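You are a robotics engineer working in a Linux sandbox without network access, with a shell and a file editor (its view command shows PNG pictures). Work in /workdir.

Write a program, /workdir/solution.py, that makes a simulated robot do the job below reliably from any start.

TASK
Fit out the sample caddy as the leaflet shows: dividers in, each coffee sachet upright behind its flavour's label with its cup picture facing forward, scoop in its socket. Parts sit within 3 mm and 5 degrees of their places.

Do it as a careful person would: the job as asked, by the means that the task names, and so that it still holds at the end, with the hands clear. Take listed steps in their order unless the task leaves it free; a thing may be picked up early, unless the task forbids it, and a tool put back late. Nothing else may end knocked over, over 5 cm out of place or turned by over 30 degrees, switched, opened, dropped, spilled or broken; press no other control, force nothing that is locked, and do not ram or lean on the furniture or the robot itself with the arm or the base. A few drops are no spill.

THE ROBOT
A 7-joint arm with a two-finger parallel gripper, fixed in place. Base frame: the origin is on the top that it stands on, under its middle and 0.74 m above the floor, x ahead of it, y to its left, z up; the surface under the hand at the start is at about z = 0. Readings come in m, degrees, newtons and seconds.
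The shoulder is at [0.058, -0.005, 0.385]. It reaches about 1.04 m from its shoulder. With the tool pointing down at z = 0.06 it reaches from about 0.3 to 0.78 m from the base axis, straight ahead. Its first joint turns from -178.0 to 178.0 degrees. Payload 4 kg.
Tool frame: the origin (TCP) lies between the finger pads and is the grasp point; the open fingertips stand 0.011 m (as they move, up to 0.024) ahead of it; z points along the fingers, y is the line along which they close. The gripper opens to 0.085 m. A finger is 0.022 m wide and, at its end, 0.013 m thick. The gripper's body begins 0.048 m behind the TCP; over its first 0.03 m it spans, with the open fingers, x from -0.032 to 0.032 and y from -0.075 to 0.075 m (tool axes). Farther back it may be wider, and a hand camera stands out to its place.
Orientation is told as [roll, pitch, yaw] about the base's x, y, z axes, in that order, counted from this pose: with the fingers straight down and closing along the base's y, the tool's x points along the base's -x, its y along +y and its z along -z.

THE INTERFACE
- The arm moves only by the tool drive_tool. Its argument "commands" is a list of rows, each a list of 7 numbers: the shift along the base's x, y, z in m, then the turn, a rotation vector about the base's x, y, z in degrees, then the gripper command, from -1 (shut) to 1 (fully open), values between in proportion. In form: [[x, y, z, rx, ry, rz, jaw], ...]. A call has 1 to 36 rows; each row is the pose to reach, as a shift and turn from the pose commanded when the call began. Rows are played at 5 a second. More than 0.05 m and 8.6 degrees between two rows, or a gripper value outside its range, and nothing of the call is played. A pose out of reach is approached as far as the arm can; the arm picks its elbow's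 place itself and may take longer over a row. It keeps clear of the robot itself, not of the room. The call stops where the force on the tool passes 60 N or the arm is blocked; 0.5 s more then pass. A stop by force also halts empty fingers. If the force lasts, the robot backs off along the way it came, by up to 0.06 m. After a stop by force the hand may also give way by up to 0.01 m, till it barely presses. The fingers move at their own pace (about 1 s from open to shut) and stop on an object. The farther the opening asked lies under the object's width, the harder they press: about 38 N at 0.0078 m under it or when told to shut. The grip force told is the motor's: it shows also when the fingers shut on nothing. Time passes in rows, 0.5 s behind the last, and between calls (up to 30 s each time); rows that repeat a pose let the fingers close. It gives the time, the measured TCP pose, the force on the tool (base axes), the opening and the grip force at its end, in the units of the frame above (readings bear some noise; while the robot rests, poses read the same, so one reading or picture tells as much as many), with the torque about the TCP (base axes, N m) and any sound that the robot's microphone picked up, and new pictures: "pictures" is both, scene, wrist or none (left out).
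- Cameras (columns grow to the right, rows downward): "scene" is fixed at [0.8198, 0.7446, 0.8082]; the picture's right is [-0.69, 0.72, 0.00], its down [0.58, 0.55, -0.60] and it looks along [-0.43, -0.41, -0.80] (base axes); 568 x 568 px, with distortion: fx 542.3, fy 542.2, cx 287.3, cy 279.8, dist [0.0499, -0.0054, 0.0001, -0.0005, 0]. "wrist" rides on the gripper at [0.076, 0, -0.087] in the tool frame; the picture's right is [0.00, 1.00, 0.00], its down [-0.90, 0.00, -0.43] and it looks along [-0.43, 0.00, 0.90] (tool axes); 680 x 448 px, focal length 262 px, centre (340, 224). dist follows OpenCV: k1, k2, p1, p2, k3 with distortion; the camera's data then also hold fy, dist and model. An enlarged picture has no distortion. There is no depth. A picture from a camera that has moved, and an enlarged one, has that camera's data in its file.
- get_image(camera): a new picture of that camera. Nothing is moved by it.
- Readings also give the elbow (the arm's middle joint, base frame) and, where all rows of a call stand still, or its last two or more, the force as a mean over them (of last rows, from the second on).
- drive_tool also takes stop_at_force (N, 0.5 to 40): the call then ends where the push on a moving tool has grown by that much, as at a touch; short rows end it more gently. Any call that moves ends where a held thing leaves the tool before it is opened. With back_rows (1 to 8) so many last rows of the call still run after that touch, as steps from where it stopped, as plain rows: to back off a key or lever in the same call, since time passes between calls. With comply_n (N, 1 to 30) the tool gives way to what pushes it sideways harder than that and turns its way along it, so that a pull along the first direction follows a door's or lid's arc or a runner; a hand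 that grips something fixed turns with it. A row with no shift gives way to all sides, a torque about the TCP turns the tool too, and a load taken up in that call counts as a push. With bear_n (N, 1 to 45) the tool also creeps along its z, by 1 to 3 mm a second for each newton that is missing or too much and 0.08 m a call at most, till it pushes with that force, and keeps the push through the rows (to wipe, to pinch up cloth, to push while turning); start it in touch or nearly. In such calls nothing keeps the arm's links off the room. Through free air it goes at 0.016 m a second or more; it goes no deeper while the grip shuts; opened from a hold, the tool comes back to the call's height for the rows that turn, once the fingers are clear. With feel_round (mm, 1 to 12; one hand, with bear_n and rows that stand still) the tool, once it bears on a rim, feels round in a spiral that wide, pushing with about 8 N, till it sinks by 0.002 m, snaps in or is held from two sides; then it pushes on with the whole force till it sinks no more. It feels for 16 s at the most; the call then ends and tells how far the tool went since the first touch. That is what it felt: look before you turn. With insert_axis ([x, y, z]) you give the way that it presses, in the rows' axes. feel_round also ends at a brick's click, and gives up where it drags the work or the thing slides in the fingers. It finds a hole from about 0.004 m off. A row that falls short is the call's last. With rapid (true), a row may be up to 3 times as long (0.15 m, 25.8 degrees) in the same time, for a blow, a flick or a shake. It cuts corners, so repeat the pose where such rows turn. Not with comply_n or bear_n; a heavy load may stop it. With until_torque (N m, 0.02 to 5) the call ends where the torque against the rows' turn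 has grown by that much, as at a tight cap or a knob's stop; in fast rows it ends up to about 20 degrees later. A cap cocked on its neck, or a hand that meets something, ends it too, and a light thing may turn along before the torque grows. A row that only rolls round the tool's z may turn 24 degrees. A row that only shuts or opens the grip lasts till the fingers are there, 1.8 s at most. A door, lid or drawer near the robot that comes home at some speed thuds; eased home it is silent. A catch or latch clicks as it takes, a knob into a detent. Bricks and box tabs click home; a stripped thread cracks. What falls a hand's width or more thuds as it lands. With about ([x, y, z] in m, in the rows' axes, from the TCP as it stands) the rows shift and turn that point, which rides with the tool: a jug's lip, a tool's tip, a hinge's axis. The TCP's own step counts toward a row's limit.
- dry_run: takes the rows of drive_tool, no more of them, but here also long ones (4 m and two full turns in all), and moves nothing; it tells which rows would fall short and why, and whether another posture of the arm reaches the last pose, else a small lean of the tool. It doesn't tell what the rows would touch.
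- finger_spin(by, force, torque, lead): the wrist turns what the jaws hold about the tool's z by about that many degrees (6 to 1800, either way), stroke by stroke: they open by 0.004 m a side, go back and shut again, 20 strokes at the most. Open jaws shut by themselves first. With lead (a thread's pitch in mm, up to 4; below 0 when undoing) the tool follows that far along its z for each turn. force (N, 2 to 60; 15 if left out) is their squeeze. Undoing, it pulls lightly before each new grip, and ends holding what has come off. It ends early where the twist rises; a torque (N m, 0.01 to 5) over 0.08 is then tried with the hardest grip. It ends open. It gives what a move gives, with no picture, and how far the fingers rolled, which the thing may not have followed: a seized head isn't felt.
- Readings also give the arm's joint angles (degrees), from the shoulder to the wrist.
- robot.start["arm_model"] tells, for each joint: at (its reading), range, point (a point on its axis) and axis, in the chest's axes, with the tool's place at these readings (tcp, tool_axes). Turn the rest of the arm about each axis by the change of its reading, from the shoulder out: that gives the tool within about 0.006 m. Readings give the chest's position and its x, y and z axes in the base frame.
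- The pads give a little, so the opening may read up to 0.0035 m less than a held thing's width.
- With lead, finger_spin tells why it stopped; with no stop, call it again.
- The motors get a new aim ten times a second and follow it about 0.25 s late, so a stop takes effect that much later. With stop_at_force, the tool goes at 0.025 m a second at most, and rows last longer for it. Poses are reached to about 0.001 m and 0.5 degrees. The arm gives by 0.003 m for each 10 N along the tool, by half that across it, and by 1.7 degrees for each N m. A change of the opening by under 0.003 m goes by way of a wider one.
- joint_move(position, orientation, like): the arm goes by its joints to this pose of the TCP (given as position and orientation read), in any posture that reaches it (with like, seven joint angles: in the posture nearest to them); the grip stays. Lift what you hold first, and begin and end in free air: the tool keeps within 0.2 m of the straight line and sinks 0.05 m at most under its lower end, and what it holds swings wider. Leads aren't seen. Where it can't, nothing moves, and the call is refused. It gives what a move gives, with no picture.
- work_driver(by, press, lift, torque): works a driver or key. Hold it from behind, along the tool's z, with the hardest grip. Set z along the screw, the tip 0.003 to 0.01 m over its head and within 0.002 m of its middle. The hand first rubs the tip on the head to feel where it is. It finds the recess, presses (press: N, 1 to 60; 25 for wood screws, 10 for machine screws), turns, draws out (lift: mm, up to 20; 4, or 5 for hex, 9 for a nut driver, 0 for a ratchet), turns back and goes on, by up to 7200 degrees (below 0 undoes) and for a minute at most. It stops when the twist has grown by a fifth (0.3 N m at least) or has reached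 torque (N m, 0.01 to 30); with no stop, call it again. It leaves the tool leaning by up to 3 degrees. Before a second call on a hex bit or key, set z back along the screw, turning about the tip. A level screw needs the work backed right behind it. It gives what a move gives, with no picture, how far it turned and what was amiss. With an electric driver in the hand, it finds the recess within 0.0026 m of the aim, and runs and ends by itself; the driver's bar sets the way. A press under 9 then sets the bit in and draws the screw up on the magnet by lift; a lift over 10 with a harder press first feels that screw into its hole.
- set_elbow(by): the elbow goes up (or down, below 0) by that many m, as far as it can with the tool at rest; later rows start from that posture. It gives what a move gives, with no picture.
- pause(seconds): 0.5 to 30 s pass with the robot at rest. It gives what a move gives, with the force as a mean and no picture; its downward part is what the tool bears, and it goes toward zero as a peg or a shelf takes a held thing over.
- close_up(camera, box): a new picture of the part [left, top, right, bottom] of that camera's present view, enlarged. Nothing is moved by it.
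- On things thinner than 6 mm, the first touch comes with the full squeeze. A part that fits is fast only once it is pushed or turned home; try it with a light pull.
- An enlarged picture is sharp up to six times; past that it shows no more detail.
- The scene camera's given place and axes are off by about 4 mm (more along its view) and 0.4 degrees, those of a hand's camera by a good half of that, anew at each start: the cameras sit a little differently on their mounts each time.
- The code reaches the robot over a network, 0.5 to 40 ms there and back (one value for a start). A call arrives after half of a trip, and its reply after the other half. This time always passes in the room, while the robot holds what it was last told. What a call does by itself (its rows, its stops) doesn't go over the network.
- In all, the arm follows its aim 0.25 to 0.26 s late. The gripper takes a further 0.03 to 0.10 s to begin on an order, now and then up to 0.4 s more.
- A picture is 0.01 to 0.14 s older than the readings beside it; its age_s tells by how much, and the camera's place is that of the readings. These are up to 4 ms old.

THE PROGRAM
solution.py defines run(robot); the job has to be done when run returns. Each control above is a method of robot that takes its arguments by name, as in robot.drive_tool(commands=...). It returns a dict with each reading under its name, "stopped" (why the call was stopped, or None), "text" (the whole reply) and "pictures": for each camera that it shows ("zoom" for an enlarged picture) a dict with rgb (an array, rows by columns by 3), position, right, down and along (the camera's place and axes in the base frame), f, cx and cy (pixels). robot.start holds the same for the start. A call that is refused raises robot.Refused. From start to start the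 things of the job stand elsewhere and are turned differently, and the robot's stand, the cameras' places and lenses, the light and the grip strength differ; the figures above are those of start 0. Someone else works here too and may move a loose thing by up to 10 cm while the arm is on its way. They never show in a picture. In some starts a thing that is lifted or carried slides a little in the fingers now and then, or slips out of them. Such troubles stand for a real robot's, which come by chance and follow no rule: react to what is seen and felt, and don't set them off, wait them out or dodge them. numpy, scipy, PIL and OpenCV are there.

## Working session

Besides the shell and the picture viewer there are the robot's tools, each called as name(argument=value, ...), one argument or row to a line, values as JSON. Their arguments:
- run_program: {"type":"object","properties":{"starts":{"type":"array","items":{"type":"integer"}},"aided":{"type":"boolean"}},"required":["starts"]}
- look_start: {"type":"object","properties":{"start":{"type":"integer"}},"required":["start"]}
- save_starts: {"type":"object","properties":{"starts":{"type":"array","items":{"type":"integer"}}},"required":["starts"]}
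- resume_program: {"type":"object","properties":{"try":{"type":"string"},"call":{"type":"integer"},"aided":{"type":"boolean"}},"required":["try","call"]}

Start 0 reads:
time: 0.0
position: [0.5389, 0.0711, 0.335]
orientation: [0.0, -0.1, 0.0]
force: [-0.2, 0.1, 0.7]
torque: [-0.02, 0.0, 0.0]
width: 0.0854
finger_force: 0.1
joint angles: [-23.2, 38.0, -55.8, 83.1, 31.8, 75.5, 145.2]
elbow: [0.2909, -0.1039, 0.7203]
chest position: [-0.0001, 0.0001, 0.3847]
chest axes: [[1.0, -0.0004, 0.0], [0.0004, 1.0, 0.0], [0.0, 0.0, 1.0]]
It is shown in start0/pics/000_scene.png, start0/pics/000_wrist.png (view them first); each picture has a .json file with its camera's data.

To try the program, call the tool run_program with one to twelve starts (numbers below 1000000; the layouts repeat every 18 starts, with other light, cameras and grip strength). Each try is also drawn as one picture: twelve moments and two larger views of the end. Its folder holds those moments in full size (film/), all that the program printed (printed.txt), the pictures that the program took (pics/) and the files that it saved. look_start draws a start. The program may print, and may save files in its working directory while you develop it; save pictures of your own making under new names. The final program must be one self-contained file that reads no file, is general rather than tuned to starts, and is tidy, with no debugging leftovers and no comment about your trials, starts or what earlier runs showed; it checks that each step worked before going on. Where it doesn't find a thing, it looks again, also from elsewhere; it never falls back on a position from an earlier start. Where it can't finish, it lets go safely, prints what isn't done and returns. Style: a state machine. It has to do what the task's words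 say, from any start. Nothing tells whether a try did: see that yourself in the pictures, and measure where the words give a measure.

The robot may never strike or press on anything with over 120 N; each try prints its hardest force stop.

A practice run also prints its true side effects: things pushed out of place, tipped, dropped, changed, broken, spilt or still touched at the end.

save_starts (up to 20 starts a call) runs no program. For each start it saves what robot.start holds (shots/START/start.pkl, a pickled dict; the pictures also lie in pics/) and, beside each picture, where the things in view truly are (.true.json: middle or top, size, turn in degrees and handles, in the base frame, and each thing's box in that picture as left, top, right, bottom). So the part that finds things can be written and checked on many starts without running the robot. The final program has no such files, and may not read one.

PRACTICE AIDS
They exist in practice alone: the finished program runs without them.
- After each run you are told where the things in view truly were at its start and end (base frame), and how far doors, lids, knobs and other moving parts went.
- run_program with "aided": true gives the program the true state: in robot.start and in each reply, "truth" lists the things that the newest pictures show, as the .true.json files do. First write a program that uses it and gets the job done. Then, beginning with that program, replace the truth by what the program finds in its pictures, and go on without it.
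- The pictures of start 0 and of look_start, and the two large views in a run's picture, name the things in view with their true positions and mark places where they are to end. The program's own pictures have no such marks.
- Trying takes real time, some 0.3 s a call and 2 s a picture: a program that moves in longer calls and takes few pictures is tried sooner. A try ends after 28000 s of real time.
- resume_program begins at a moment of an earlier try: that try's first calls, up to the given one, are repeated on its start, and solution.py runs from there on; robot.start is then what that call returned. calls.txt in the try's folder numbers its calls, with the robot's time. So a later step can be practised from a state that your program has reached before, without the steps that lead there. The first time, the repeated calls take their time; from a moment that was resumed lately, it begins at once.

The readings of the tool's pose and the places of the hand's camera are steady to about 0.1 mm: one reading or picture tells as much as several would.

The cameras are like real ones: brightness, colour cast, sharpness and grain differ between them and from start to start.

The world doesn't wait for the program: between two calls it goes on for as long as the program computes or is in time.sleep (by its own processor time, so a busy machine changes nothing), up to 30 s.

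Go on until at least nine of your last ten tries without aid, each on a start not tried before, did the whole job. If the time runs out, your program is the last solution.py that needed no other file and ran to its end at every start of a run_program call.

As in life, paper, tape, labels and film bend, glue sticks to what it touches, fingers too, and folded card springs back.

```bash
cd /workdir; ls -laR . | head -50; cat start0/pics/*.json; nproc; python3 -V
```

```text
.:
total 16
drwxr-xr-x  4 agent agent 4096 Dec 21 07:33 .
drwxr-xr-x 22 root  root  4096 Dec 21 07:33 ..
drwxr-xr-x  2 agent agent 4096 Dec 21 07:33 pics
drwxr-xr-x  3 agent agent 4096 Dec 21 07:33 start0

./pics:
total 8
drwxr-xr-x 2 agent agent 4096 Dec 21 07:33 .
drwxr-xr-x 4 agent agent 4096 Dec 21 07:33 ..

./start0:
total 12
drwxr-xr-x 3 agent agent 4096 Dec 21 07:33 .
drwxr-xr-x 4 agent agent 4096 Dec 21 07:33 ..
drwxr-xr-x 2 agent agent 4096 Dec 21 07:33 pics

./start0/pics:
total 852
drwxr-xr-x 2 agent agent   4096 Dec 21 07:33 .
drwxr-xr-x 3 agent agent   4096 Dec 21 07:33 ..
-rw-r--r-- 1 agent agent    276 Jan  1  1970 000_scene.json
-rw-r--r-- 1 agent agent 435439 Jan  1  1970 000_scene.png
-rw-r--r-- 1 agent agent    195 Jan  1  1970 000_wrist.json
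-rw-r--r-- 1 agent agent 416296 Jan  1  1970 000_wrist.png
{"position": [0.8198, 0.7446, 0.8082], "right": [-0.6925, 0.7215, 0.0], "down": [0.578, 0.5548, -0.5984], "along": [-0.4317, -0.4144, -0.8012], "f": 542.3, "cx": 287.3, "cy": 279.8, "fy": 542.2, "dist": [0.0499, -0.0054, 0.0001, -0.0005, 0], "model": "radial", "age_s": 0.026}{"position": [0.4637, 0.0709, 0.4216], "right": [-0.0001, 1.0, -0.0006], "down": [0.902, 0.0005, 0.4318], "along": [0.4318, -0.0006, -0.902], "f": 261.5, "cx": 340.0, "cy": 224.0, "age_s": 0.046}2
Python 3.13.15
```

View /workdir/start0/pics/000_scene.png

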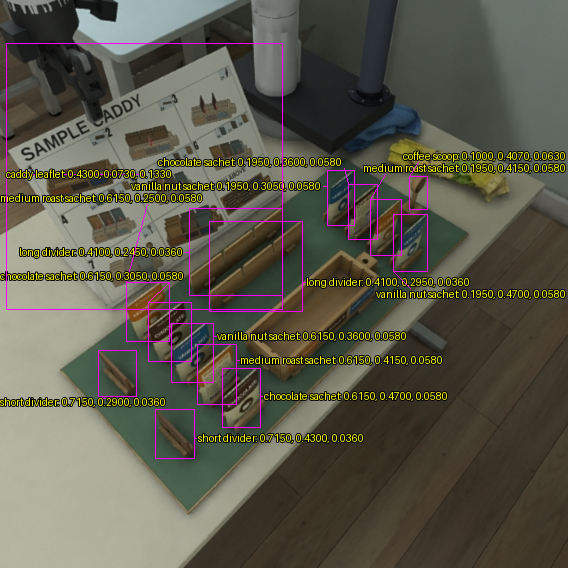

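View /workdir/start0/pics/000_wrist.png

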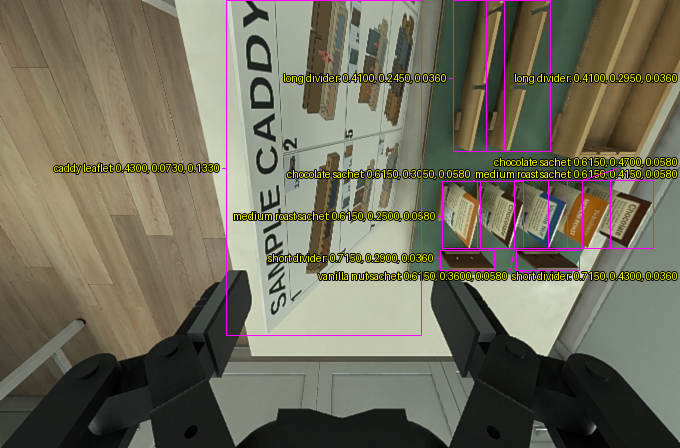

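save_starts(
  starts=[0,1,2,3,4,5,6,7,8,9,10,11,12,13,14,15,16,17],
)

```text
shots/0: start.pkl, pics/000_scene.true.json, pics/000_wrist.true.json
shots/1: start.pkl, pics/000_scene.true.json, pics/000_wrist.true.json
shots/2: start.pkl, pics/000_scene.true.json, pics/000_wrist.true.json
shots/3: start.pkl, pics/000_scene.true.json, pics/000_wrist.true.json
shots/4: start.pkl, pics/000_scene.true.json, pics/000_wrist.true.json
shots/5: start.pkl, pics/000_scene.true.json, pics/000_wrist.true.json
shots/6: start.pkl, pics/000_scene.true.json, pics/000_wrist.true.json
shots/7: start.pkl, pics/000_scene.true.json, pics/000_wrist.true.json
shots/8: start.pkl, pics/000_scene.true.json, pics/000_wrist.true.json
shots/9: start.pkl, pics/000_scene.true.json, pics/000_wrist.true.json
shots/10: start.pkl, pics/000_scene.true.json, pics/000_wrist.true.json
shots/11: start.pkl, pics/000_scene.true.json, pics/000_wrist.true.json
shots/12: start.pkl, pics/000_scene.true.json, pics/000_wrist.true.json
shots/13: start.pkl, pics/000_scene.true.json, pics/000_wrist.true.json
shots/14: start.pkl, pics/000_scene.true.json, pics/000_wrist.true.json
shots/15: start.pkl, pics/000_scene.true.json, pics/000_wrist.true.json
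shots/16: start.pkl, pics/000_scene.true.json, pics/000_wrist.true.json
shots/17: start.pkl, pics/000_scene.true.json, pics/000_wrist.true.json
```

look_start(
  start=1,
)

```text
time: 0.0
position: [0.5436, 0.0095, 0.2602]
orientation: [0.0, -0.1, 0.0]
force: [-0.7, -0.5, -0.1]
torque: [0.0, -0.03, 0.01]
width: 0.0853
finger_force: 0.1
joint angles: [-31.8, 45.3, -58.3, 90.4, 40.8, 67.7, 145.0]
elbow: [0.3087, -0.1656, 0.683]
chest position: [-0.0001, -0.0, 0.3848]
chest axes: [[1.0, 0.0, 0.0], [0.0, 1.0, 0.0], [0.0, 0.0, 1.0]]
pictures: runs/002_start1/pics/000_scene.png, runs/002_start1/pics/000_wrist.png
```

```bash
cd /workdir; cat shots/0/pics/000_scene.true.json; echo; cat shots/0/pics/000_wrist.true.json; python3 -c "
import pickle
d=pickle.load(open('shots/0/start.pkl','rb'))
for k,v in d.items():
    if k!='pictures': print(k,':',v)
print(d['pictures']['scene'].keys())
"; ls shots/0 shots/0/pics
```

```text
{"time_s": 0.0, "things": [{"name": "long divider", "centre": [0.41, 0.295, 0.036], "size": [0.229, 0.004, 0.056], "yaw": 180.0, "tilt": 0, "foot_top_z": [0.008, 0.064], "box": [209, 221, 302, 311]}, {"name": "long divider", "centre": [0.41, 0.245, 0.036], "size": [0.229, 0.004, 0.056], "yaw": 180.0, "tilt": 0, "foot_top_z": [0.008, 0.064], "box": [189, 208, 282, 295]}, {"name": "short divider", "centre": [0.715, 0.43, 0.036], "size": [0.073, 0.004, 0.056], "yaw": -90.0, "tilt": 0, "foot_top_z": [0.008, 0.064], "box": [155, 409, 194, 458]}, {"name": "short divider", "centre": [0.715, 0.29, 0.036], "size": [0.073, 0.004, 0.056], "yaw": -90.0, "tilt": 0, "foot_top_z": [0.008, 0.064], "box": [98, 350, 136, 396]}, {"name": "medium roast sachet", "centre": [0.615, 0.25, 0.058], "size": [0.068, 0.018, 0.1], "yaw": 180.0, "tilt": 0, "foot_top_z": [0.008, 0.108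], "box": [126, 282, 169, 341]}, {"name": "medium roast sachet", "centre": [0.195, 0.415, 0.058], "size": [0.068, 0.018, 0.1], "yaw": 180.0, "tilt": 0, "foot_top_z": [0.008, 0.108], "box": [370, 199, 401, 255]}, {"name": "medium roast sachet", "centre": [0.615, 0.415, 0.058], "size": [0.068, 0.018, 0.1], "yaw": 0.0, "tilt": 0, "foot_top_z": [0.008, 0.108], "box": [197, 344, 236, 404]}, {"name": "chocolate sachet", "centre": [0.615, 0.47, 0.058], "size": [0.068, 0.018, 0.1], "yaw": 180.0, "tilt": 0, "foot_top_z": [0.008, 0.108], "box": [222, 368, 260, 427]}, {"name": "chocolate sachet", "centre": [0.195, 0.36, 0.058], "size": [0.068, 0.018, 0.1], "yaw": 0.0, "tilt": 0, "foot_top_z": [0.008, 0.108], "box": [348, 184, 377, 239]}, {"name": "chocolate sachet", "centre": [0.615, 0.305, 0.058], "size": [0.068, 0.018, 0.1], "yaw": 180.0, "tilt": 0, "foot_top_z": [0.008, 0.108], "box": [148, 302, 191, 361]}, {"name": "vanilla nut sachet", "centre": [0.615, 0.36, 0.058], "size": [0.068, 0.018, 0.1], "yaw": 180.0, "tilt": 0, "foot_top_z": [0.008, 0.108], "box": [171, 323, 213, 382]}, {"name": "vanilla nut sachet", "centre": [0.195, 0.305, 0.058], "size": [0.068, 0.018, 0.1], "yaw": 180.0, "tilt": 0, "foot_top_z": [0.008, 0.108], "box": [327, 170, 354, 225]}, {"name": "vanilla nut sachet", "centre": [0.195, 0.47, 0.058], "size": [0.068, 0.018, 0.1], "yaw": 180.0, "tilt": 0, "foot_top_z": [0.008, 0.108], "box": [393, 214, 427, 271]}, {"name": "coffee scoop", "centre": [0.1, 0.407, 0.063], "size": [0.036, 0.018, 0.109], "yaw": 180.0, "tilt": 0, "foot_top_z": [0.008, 0.117], "box": [409, 176, 427, 209]}, {"name": "caddy leaflet", "centre": [0.43, 0.073, 0.133], "size": [0.42, 0.193, 0.265], "yaw": 178.0, "tilt": 0, "foot_top_z": [0.0, 0.265], "box": [6, 43, 282, 309]}]}
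{"time_s": 0.0, "things": [{"name": "long divider", "centre": [0.41, 0.295, 0.036], "size": [0.229, 0.004, 0.056], "yaw": 180.0, "tilt": 0, "foot_top_z": [0.008, 0.064], "box": [486, 0, 550, 151]}, {"name": "long divider", "centre": [0.41, 0.245, 0.036], "size": [0.229, 0.004, 0.056], "yaw": 180.0, "tilt": 0, "foot_top_z": [0.008, 0.064], "box": [453, 0, 504, 151]}, {"name": "short divider", "centre": [0.715, 0.43, 0.036], "size": [0.073, 0.004, 0.056], "yaw": -90.0, "tilt": 0, "foot_top_z": [0.008, 0.064], "box": [516, 250, 579, 270]}, {"name": "short divider", "centre": [0.715, 0.29, 0.036], "size": [0.073, 0.004, 0.056], "yaw": -90.0, "tilt": 0, "foot_top_z": [0.008, 0.064], "box": [440, 250, 494, 270]}, {"name": "medium roast sachet", "centre": [0.615, 0.25, 0.058], "size": [0.068, 0.018, 0.1], "yaw": 180.0, "tilt": 0, "foot_top_z": [0.008, 0.108], "box": [442, 181, 480, 248]}, {"name": "medium roast sachet", "centre": [0.195, 0.415, 0.058], "size": [0.068, 0.018, 0.1], "yaw": 180.0, "tilt": 0, "foot_top_z": [0.008, 0.108]}, {"name": "medium roast sachet", "centre": [0.615, 0.415, 0.058], "size": [0.068, 0.018, 0.1], "yaw": 0.0, "tilt": 0, "foot_top_z": [0.008, 0.108], "box": [548, 180, 610, 248]}, {"name": "chocolate sachet", "centre": [0.615, 0.47, 0.058], "size": [0.068, 0.018, 0.1], "yaw": 180.0, "tilt": 0, "foot_top_z": [0.008, 0.108], "box": [582, 180, 653, 248]}, {"name": "chocolate sachet", "centre": [0.195, 0.36, 0.058], "size": [0.068, 0.018, 0.1], "yaw": 0.0, "tilt": 0, "foot_top_z": [0.008, 0.108]}, {"name": "chocolate sachet", "centre": [0.615, 0.305, 0.058], "size": [0.068, 0.018, 0.1], "yaw": 180.0, "tilt": 0, "foot_top_z": [0.008, 0.108], "box": [477, 181, 523, 248]}, {"name": "vanilla nut sachet", "centre": [0.615, 0.36, 0.058], "size": [0.068, 0.018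, 0.1], "yaw": 180.0, "tilt": 0, "foot_top_z": [0.008, 0.108], "box": [514, 180, 567, 248]}, {"name": "vanilla nut sachet", "centre": [0.195, 0.305, 0.058], "size": [0.068, 0.018, 0.1], "yaw": 180.0, "tilt": 0, "foot_top_z": [0.008, 0.108]}, {"name": "vanilla nut sachet", "centre": [0.195, 0.47, 0.058], "size": [0.068, 0.018, 0.1], "yaw": 180.0, "tilt": 0, "foot_top_z": [0.008, 0.108]}, {"name": "coffee scoop", "centre": [0.1, 0.407, 0.063], "size": [0.036, 0.018, 0.109], "yaw": 180.0, "tilt": 0, "foot_top_z": [0.008, 0.117]}, {"name": "caddy leaflet", "centre": [0.43, 0.073, 0.133], "size": [0.42, 0.193, 0.265], "yaw": 178.0, "tilt": 0, "foot_top_z": [0.0, 0.265], "box": [226, 0, 421, 335]}]}stopped : None
text : time: 0.0
position: [0.5389, 0.0711, 0.335]
orientation: [0.0, -0.1, 0.0]
force: [-0.2, 0.1, 0.7]
torque: [-0.02, 0.0, 0.0]
width: 0.0854
finger_force: 0.1
joint angles: [-23.2, 38.0, -55.8, 83.1, 31.8, 75.5, 145.2]
elbow: [0.2909, -0.1039, 0.7203]
chest position: [-0.0001, 0.0001, 0.3847]
chest axes: [[1.0, -0.0004, 0.0], [0.0004, 1.0, 0.0], [0.0, 0.0, 1.0]]
time : 0.0
position : [0.5389, 0.0711, 0.335]
orientation : [0.0, -0.1, 0.0]
force : [-0.2, 0.1, 0.7]
torque : [-0.02, 0.0, 0.0]
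width : 0.0854
finger_force : 0.1
joint angles : [-23.2, 38.0, -55.8, 83.1, 31.8, 75.5, 145.2]
elbow : [0.2909, -0.1039, 0.7203]
chest position : [-0.0001, 0.0001, 0.3847]
chest axes : [[1.0, -0.0004, 0.0], [0.0004, 1.0, 0.0], [0.0, 0.0, 1.0]]
arm_model : {'at': [-23.16, 38.0, -55.79, 83.13, 31.75, 75.46, 145.15], 'range': [[-175.0, 175.0], [-126.0, 126.0], [-175.0, 175.0], [2.0, 145.0], [-175.0, 175.0], [-117.0, 117.0], [-175.0, 175.0]], 'point': [[0.06, 0.0, -0.1283], [0.0579, -0.0049, 0.0], [0.1745, -0.0618, 0.1658], [0.2911, -0.1078, 0.3348], [0.4545, 0.0124, 0.2861], [0.5386, 0.0711, 0.2597], [0.5388, 0.0713, 0.0922]], 'axis': [[0.0, 0.0, 1.0], [0.3934, 0.9194, 0.0], [-0.5661, 0.2422, -0.788], [-0.378, 0.7732, 0.5092], [-0.7951, -0.5529, 0.2493], [-0.571, 0.8209, -0.0005], [-0.0017, -0.0006, 1.0]], 'slides': [False, False, False, False, False, False, False], 'tcp': [0.539, 0.0714, -0.0498], 'tool_axes': [[-1.0, 0.0005, -0.0017], [0.0005, 1.0, 0.0006], [0.0017, 0.0006, -1.0]]}
dict_keys(['position', 'right', 'down', 'along', 'f', 'cx', 'cy', 'fy', 'dist', 'model', 'age_s', 'rgb'])
shots/0:
pics
start.pkl

shots/0/pics:
000_scene.json
000_scene.png
000_scene.true.json
000_wrist.json
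000_wrist.png
000_wrist.true.json
```

View /workdir/runs/002_start1/pics/000_scene.png

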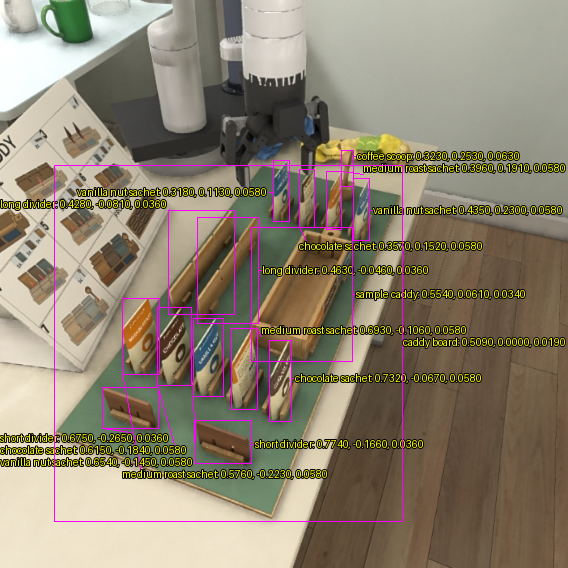

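```bash
cd /workdir; cat > montage.py <<'E'
import pickle,numpy as np
from PIL import Image
for cam in ['scene']:
  for part in range(2):
    ims=[pickle.load(open(f'shots/{i}/start.pkl','rb'))['pictures'][cam]['rgb'] for i in range(part*9,part*9+9)]
    print([i.shape for i in ims])
    M=Image.new('RGB',(568*3,568*3))
    for k,im in enumerate(ims): M.paste(Image.fromarray(im),(568*(k%3),568*(k//3)))
    M.save(f'pics/m_{cam}{part}.png')
E
python3 montage.py
python3 - <<'E'
import json,pickle,numpy as np
for i in range(18):
    d=pickle.load(open(f'/workdir/shots/{i}/start.pkl','rb'))
    T={}
    th=json.load(open(f'/workdir/shots/{i}/pics/000_scene.true.json'))['things']
    print(i,d['position'],d['orientation'],d['chest position'],d['pictures']['scene']['position'],d['pictures']['scene']['f'],d['pictures']['wrist']['f'],d['pictures']['wrist']['rgb'].shape)
    for t in th:
        if 'caddy' in t['name'] or 'scoop' in t['name']: print('    ',{k:v for k,v in t.items() if k!='box'})
E
```

```text
[(568, 568, 3), (568, 568, 3), (568, 568, 3), (568, 568, 3), (568, 568, 3), (568, 568, 3), (568, 568, 3), (568, 568, 3), (568, 568, 3)]
[(568, 568, 3), (568, 568, 3), (568, 568, 3), (568, 568, 3), (568, 568, 3), (568, 568, 3), (568, 568, 3), (568, 568, 3), (568, 568, 3)]
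0 [0.5389, 0.0711, 0.335] [0.0, -0.1, 0.0] [-0.0001, 0.0001, 0.3847] [0.8198 0.7446 0.8082] 542.3 261.5 (448, 680, 3)
     {'name': 'coffee scoop', 'centre': [0.1, 0.407, 0.063], 'size': [0.036, 0.018, 0.109], 'yaw': 180.0, 'tilt': 0, 'foot_top_z': [0.008, 0.117]}
     {'name': 'caddy leaflet', 'centre': [0.43, 0.073, 0.133], 'size': [0.42, 0.193, 0.265], 'yaw': 178.0, 'tilt': 0, 'foot_top_z': [0.0, 0.265]}
1 [0.5436, 0.0095, 0.2602] [0.0, -0.1, 0.0] [-0.0001, -0.0, 0.3848] [ 1.1399 -0.2374  0.6772] 538.1 261.5 (448, 680, 3)
     {'name': 'coffee scoop', 'centre': [0.323, 0.253, 0.063], 'size': [0.036, 0.018, 0.109], 'yaw': 135.0, 'tilt': 0, 'foot_top_z': [0.008, 0.117]}
     {'name': 'sample caddy', 'centre': [0.554, 0.061, 0.034], 'size': [0.274, 0.088, 0.051], 'yaw': 135.0, 'tilt': 0, 'foot_top_z': [0.008, 0.059]}
     {'name': 'caddy board', 'centre': [0.509, 0.0, 0.019], 'size': [0.72, 0.32, 0.038], 'yaw': 135.0, 'tilt': 0, 'foot_top_z': [0.0, 0.038]}
2 [0.4769, 0.1302, 0.3104] [0.0, 0.0, 0.0] [0.0002, -0.0, 0.3847] [0.734  1.0619 0.7244] 498.9 261.5 (448, 680, 3)
     {'name': 'coffee scoop', 'centre': [0.407, 0.75, 0.063], 'size': [0.036, 0.018, 0.109], 'yaw': 90.0, 'tilt': 0, 'foot_top_z': [0.008, 0.117]}
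     {'name': 'sample caddy', 'centre': [0.435, 0.451, 0.034], 'size': [0.274, 0.088, 0.051], 'yaw': 90.0, 'tilt': 0, 'foot_top_z': [0.008, 0.059]}
3 [0.3662, 0.3771, 0.3612] [0.0, 0.0, 0.0] [-0.0001, 0.0, 0.3848] [1.1456 0.54   0.6121] 509.4 261.5 (448, 680, 3)
     {'name': 'coffee scoop', 'centre': [0.1, 0.407, 0.063], 'size': [0.036, 0.018, 0.109], 'yaw': -180.0, 'tilt': 0, 'foot_top_z': [0.008, 0.117]}
     {'name': 'sample caddy', 'centre': [0.399, 0.435, 0.034], 'size': [0.274, 0.088, 0.051], 'yaw': -180.0, 'tilt': 0, 'foot_top_z': [0.008, 0.059]}
     {'name': 'caddy board', 'centre': [0.41, 0.36, 0.019], 'size': [0.72, 0.32, 0.038], 'yaw': -180.0, 'tilt': 0, 'foot_top_z': [0.0, 0.038]}
4 [0.2502, 0.383, 0.35] [0.0, 0.0, 0.0] [0.0001, -0.0001, 0.3847] [0.8432 0.6461 0.809 ] 530.4 261.5 (448, 680, 3)
     {'name': 'coffee scoop', 'centre': [0.05, 0.407, 0.063], 'size': [0.036, 0.018, 0.109], 'yaw': -180.0, 'tilt': 0, 'foot_top_z': [0.008, 0.117]}
     {'name': 'sample caddy', 'centre': [0.349, 0.435, 0.034], 'size': [0.274, 0.088, 0.051], 'yaw': -180.0, 'tilt': 0, 'foot_top_z': [0.008, 0.059]}
     {'name': 'caddy board', 'centre': [0.36, 0.36, 0.019], 'size': [0.72, 0.32, 0.038], 'yaw': -180.0, 'tilt': 0, 'foot_top_z': [0.0, 0.038]}
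5 [0.3138, 0.4436, 0.3152] [0.0, 0.0, 0.0] [0.0001, 0.0, 0.3849] [0.9089 0.6997 0.7267] 536.6 261.5 (448, 680, 3)
     {'name': 'coffee scoop', 'centre': [0.077, 0.429, 0.017], 'size': [0.036, 0.018, 0.109], 'yaw': -174.0, 'tilt': 90, 'foot_top_z': [0.008, 0.026]}
     {'name': 'sample caddy', 'centre': [0.349, 0.435, 0.034], 'size': [0.274, 0.088, 0.051], 'yaw': 180.0, 'tilt': 0, 'foot_top_z': [0.008, 0.059]}
     {'name': 'caddy board', 'centre': [0.36, 0.36, 0.019], 'size': [0.72, 0.32, 0.038], 'yaw': 180.0, 'tilt': 0, 'foot_top_z': [0.0, 0.038]}
6 [0.4902, 0.2983, 0.3096] [0.0, 0.0, 0.0] [-0.0, 0.0, 0.3849] [-0.1538  0.7791  0.7339] 597.0 261.5 (448, 680, 3)
     {'name': 'coffee scoop', 'centre': [0.05, 0.407, 0.063], 'size': [0.036, 0.018, 0.109], 'yaw': 180.0, 'tilt': 0, 'foot_top_z': [0.008, 0.117]}
     {'name': 'caddy board', 'centre': [0.36, 0.36, 0.019], 'size': [0.72, 0.32, 0.038], 'yaw': 180.0, 'tilt': 0, 'foot_top_z': [0.0, 0.038]}
     {'name': 'sample caddy', 'centre': [0.349, 0.435, 0.034], 'size': [0.274, 0.088, 0.051], 'yaw': 180.0, 'tilt': 0, 'foot_top_z': [0.008, 0.059]}
7 [0.5411, -0.0473, 0.2721] [0.0, 0.0, 0.0] [0.0002, -0.0, 0.3847] [0.9087 0.7285 0.6558] 470.3 261.5 (448, 680, 3)
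     {'name': 'coffee scoop', 'centre': [0.0, 0.357, 0.063], 'size': [0.036, 0.018, 0.109], 'yaw': 180.0, 'tilt': 0, 'foot_top_z': [0.008, 0.117]}
     {'name': 'caddy leaflet', 'centre': [0.391, 0.014, 0.133], 'size': [0.42, 0.193, 0.265], 'yaw': 176.0, 'tilt': 0, 'foot_top_z': [0.0, 0.265]}
8 [0.5417, 0.0467, 0.3145] [0.1, -0.1, 0.1] [0.0, 0.0, 0.385] [0.949  1.215  0.9071] 759.0 261.5 (448, 680, 3)
     {'name': 'coffee scoop', 'centre': [0.407, 0.75, 0.063], 'size': [0.036, 0.018, 0.109], 'yaw': 90.0, 'tilt': 0, 'foot_top_z': [0.008, 0.117]}
9 [0.3327, 0.3041, 0.3556] [0.0, 0.0, 0.0] [-0.0001, -0.0002, 0.3848] [-0.0532  0.8021  0.8515] 627.4 261.5 (448, 680, 3)
     {'name': 'coffee scoop', 'centre': [0.05, 0.407, 0.063], 'size': [0.036, 0.018, 0.109], 'yaw': -180.0, 'tilt': 0, 'foot_top_z': [0.008, 0.117]}
     {'name': 'sample caddy', 'centre': [0.349, 0.435, 0.034], 'size': [0.274, 0.088, 0.051], 'yaw': -180.0, 'tilt': 0, 'foot_top_z': [0.008, 0.059]}
     {'name': 'caddy board', 'centre': [0.36, 0.36, 0.019], 'size': [0.72, 0.32, 0.038], 'yaw': -180.0, 'tilt': 0, 'foot_top_z': [0.0, 0.038]}
10 [0.518, 0.1644, 0.3632] [0.0, 0.0, 0.0] [0.0, -0.0001, 0.3846] [0.7247 1.0106 0.7389] 537.7 261.5 (448, 680, 3)
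     {'name': 'coffee scoop', 'centre': [0.407, 0.75, 0.063], 'size': [0.036, 0.018, 0.109], 'yaw': 90.0, 'tilt': 0, 'foot_top_z': [0.008, 0.117]}
     {'name': 'sample caddy', 'centre': [0.435, 0.451, 0.034], 'size': [0.274, 0.088, 0.051], 'yaw': 90.0, 'tilt': 0, 'foot_top_z': [0.008, 0.059]}
11 [0.0532, 0.4568, 0.3523] [0.0, 0.0, 0.0] [0.0001, 0.0, 0.3846] [0.5906 1.0646 0.6769] 508.6 261.5 (448, 680, 3)
     {'name': 'coffee scoop', 'centre': [0.409, 0.725, 0.017], 'size': [0.036, 0.018, 0.109], 'yaw': -78.0, 'tilt': 90, 'foot_top_z': [0.008, 0.026]}
     {'name': 'caddy leaflet', 'centre': [0.021, 0.531, 0.133], 'size': [0.42, 0.193, 0.265], 'yaw': 81.0, 'tilt': 0, 'foot_top_z': [0.0, 0.265]}
12 [0.4054, 0.2652, 0.3278] [0.0, 0.0, 0.0] [-0.0, 0.0, 0.3851] [1.0241 0.0057 0.8311] 542.8 261.5 (448, 680, 3)
     {'name': 'coffee scoop', 'centre': [0.253, 0.323, 0.063], 'size': [0.036, 0.018, 0.109], 'yaw': 135.0, 'tilt': 0, 'foot_top_z': [0.008, 0.117]}
     {'name': 'sample caddy', 'centre': [0.484, 0.132, 0.034], 'size': [0.274, 0.088, 0.051], 'yaw': 135.0, 'tilt': 0, 'foot_top_z': [0.008, 0.059]}
     {'name': 'caddy board', 'centre': [0.438, 0.071, 0.019], 'size': [0.72, 0.32, 0.038], 'yaw': 135.0, 'tilt': 0, 'foot_top_z': [0.0, 0.038]}
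13 [0.3283, 0.3454, 0.3334] [0.0, 0.0, 0.0] [-0.0, -0.0, 0.3848] [ 0.6995 -0.0577  0.8128] 561.7 261.5 (448, 680, 3)
     {'name': 'coffee scoop', 'centre': [0.407, 0.75, 0.063], 'size': [0.036, 0.018, 0.109], 'yaw': 90.0, 'tilt': 0, 'foot_top_z': [0.008, 0.117]}
     {'name': 'sample caddy', 'centre': [0.435, 0.451, 0.034], 'size': [0.274, 0.088, 0.051], 'yaw': 90.0, 'tilt': 0, 'foot_top_z': [0.008, 0.059]}
     {'name': 'caddy board', 'centre': [0.36, 0.44, 0.019], 'size': [0.72, 0.32, 0.038], 'yaw': 90.0, 'tilt': 0, 'foot_top_z': [0.0, 0.038]}
14 [0.2237, 0.488, 0.3172] [0.0, 0.0, 0.0] [-0.0001, 0.0002, 0.3848] [0.6864 1.0747 0.6514] 513.6 261.5 (448, 680, 3)
     {'name': 'coffee scoop', 'centre': [0.407, 0.75, 0.063], 'size': [0.036, 0.018, 0.109], 'yaw': 90.0, 'tilt': 0, 'foot_top_z': [0.008, 0.117]}
     {'name': 'caddy leaflet', 'centre': [0.035, 0.569, 0.133], 'size': [0.42, 0.193, 0.265], 'yaw': 79.0, 'tilt': 0, 'foot_top_z': [0.0, 0.265]}
     {'name': 'caddy board', 'centre': [0.36, 0.44, 0.019], 'size': [0.72, 0.32, 0.038], 'yaw': 90.0, 'tilt': 0, 'foot_top_z': [0.0, 0.038]}
15 [0.3478, 0.4142, 0.2654] [0.0, 0.0, 0.1] [0.0, -0.0001, 0.3849] [0.7786 1.3444 0.8575] 759.0 261.5 (448, 680, 3)
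     {'name': 'coffee scoop', 'centre': [0.407, 0.75, 0.063], 'size': [0.036, 0.018, 0.109], 'yaw': 90.0, 'tilt': 0, 'foot_top_z': [0.008, 0.117]}
     {'name': 'sample caddy', 'centre': [0.435, 0.451, 0.034], 'size': [0.274, 0.088, 0.051], 'yaw': 90.0, 'tilt': 0, 'foot_top_z': [0.008, 0.059]}
     {'name': 'caddy board', 'centre': [0.36, 0.44, 0.019], 'size': [0.72, 0.32, 0.038], 'yaw': 90.0, 'tilt': 0, 'foot_top_z': [0.0, 0.038]}
16 [0.519, 0.0868, 0.296] [0.0, 0.0, 0.0] [-0.0, 0.0, 0.3849] [0.8914 1.0153 0.6267] 509.8 261.5 (448, 680, 3)
     {'name': 'coffee scoop', 'centre': [0.407, 0.75, 0.063], 'size': [0.036, 0.018, 0.109], 'yaw': 90.0, 'tilt': 0, 'foot_top_z': [0.008, 0.117]}
17 [0.0802, 0.526, 0.3053] [0.0, 0.0, 0.0] [-0.0001, -0.0, 0.3847] [0.6494 1.0352 0.7018] 535.2 261.5 (448, 680, 3)
     {'name': 'coffee scoop', 'centre': [0.407, 0.75, 0.063], 'size': [0.036, 0.018, 0.109], 'yaw': 90.0, 'tilt': 0, 'foot_top_z': [0.008, 0.117]}
     {'name': 'caddy leaflet', 'centre': [0.071, 0.519, 0.133], 'size': [0.42, 0.193, 0.265], 'yaw': 87.0, 'tilt': 0, 'foot_top_z': [0.0, 0.265]}
     {'name': 'caddy board', 'centre': [0.36, 0.44, 0.019], 'size': [0.72, 0.32, 0.038], 'yaw': 90.0, 'tilt': 0, 'foot_top_z': [0.0, 0.038]}
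```

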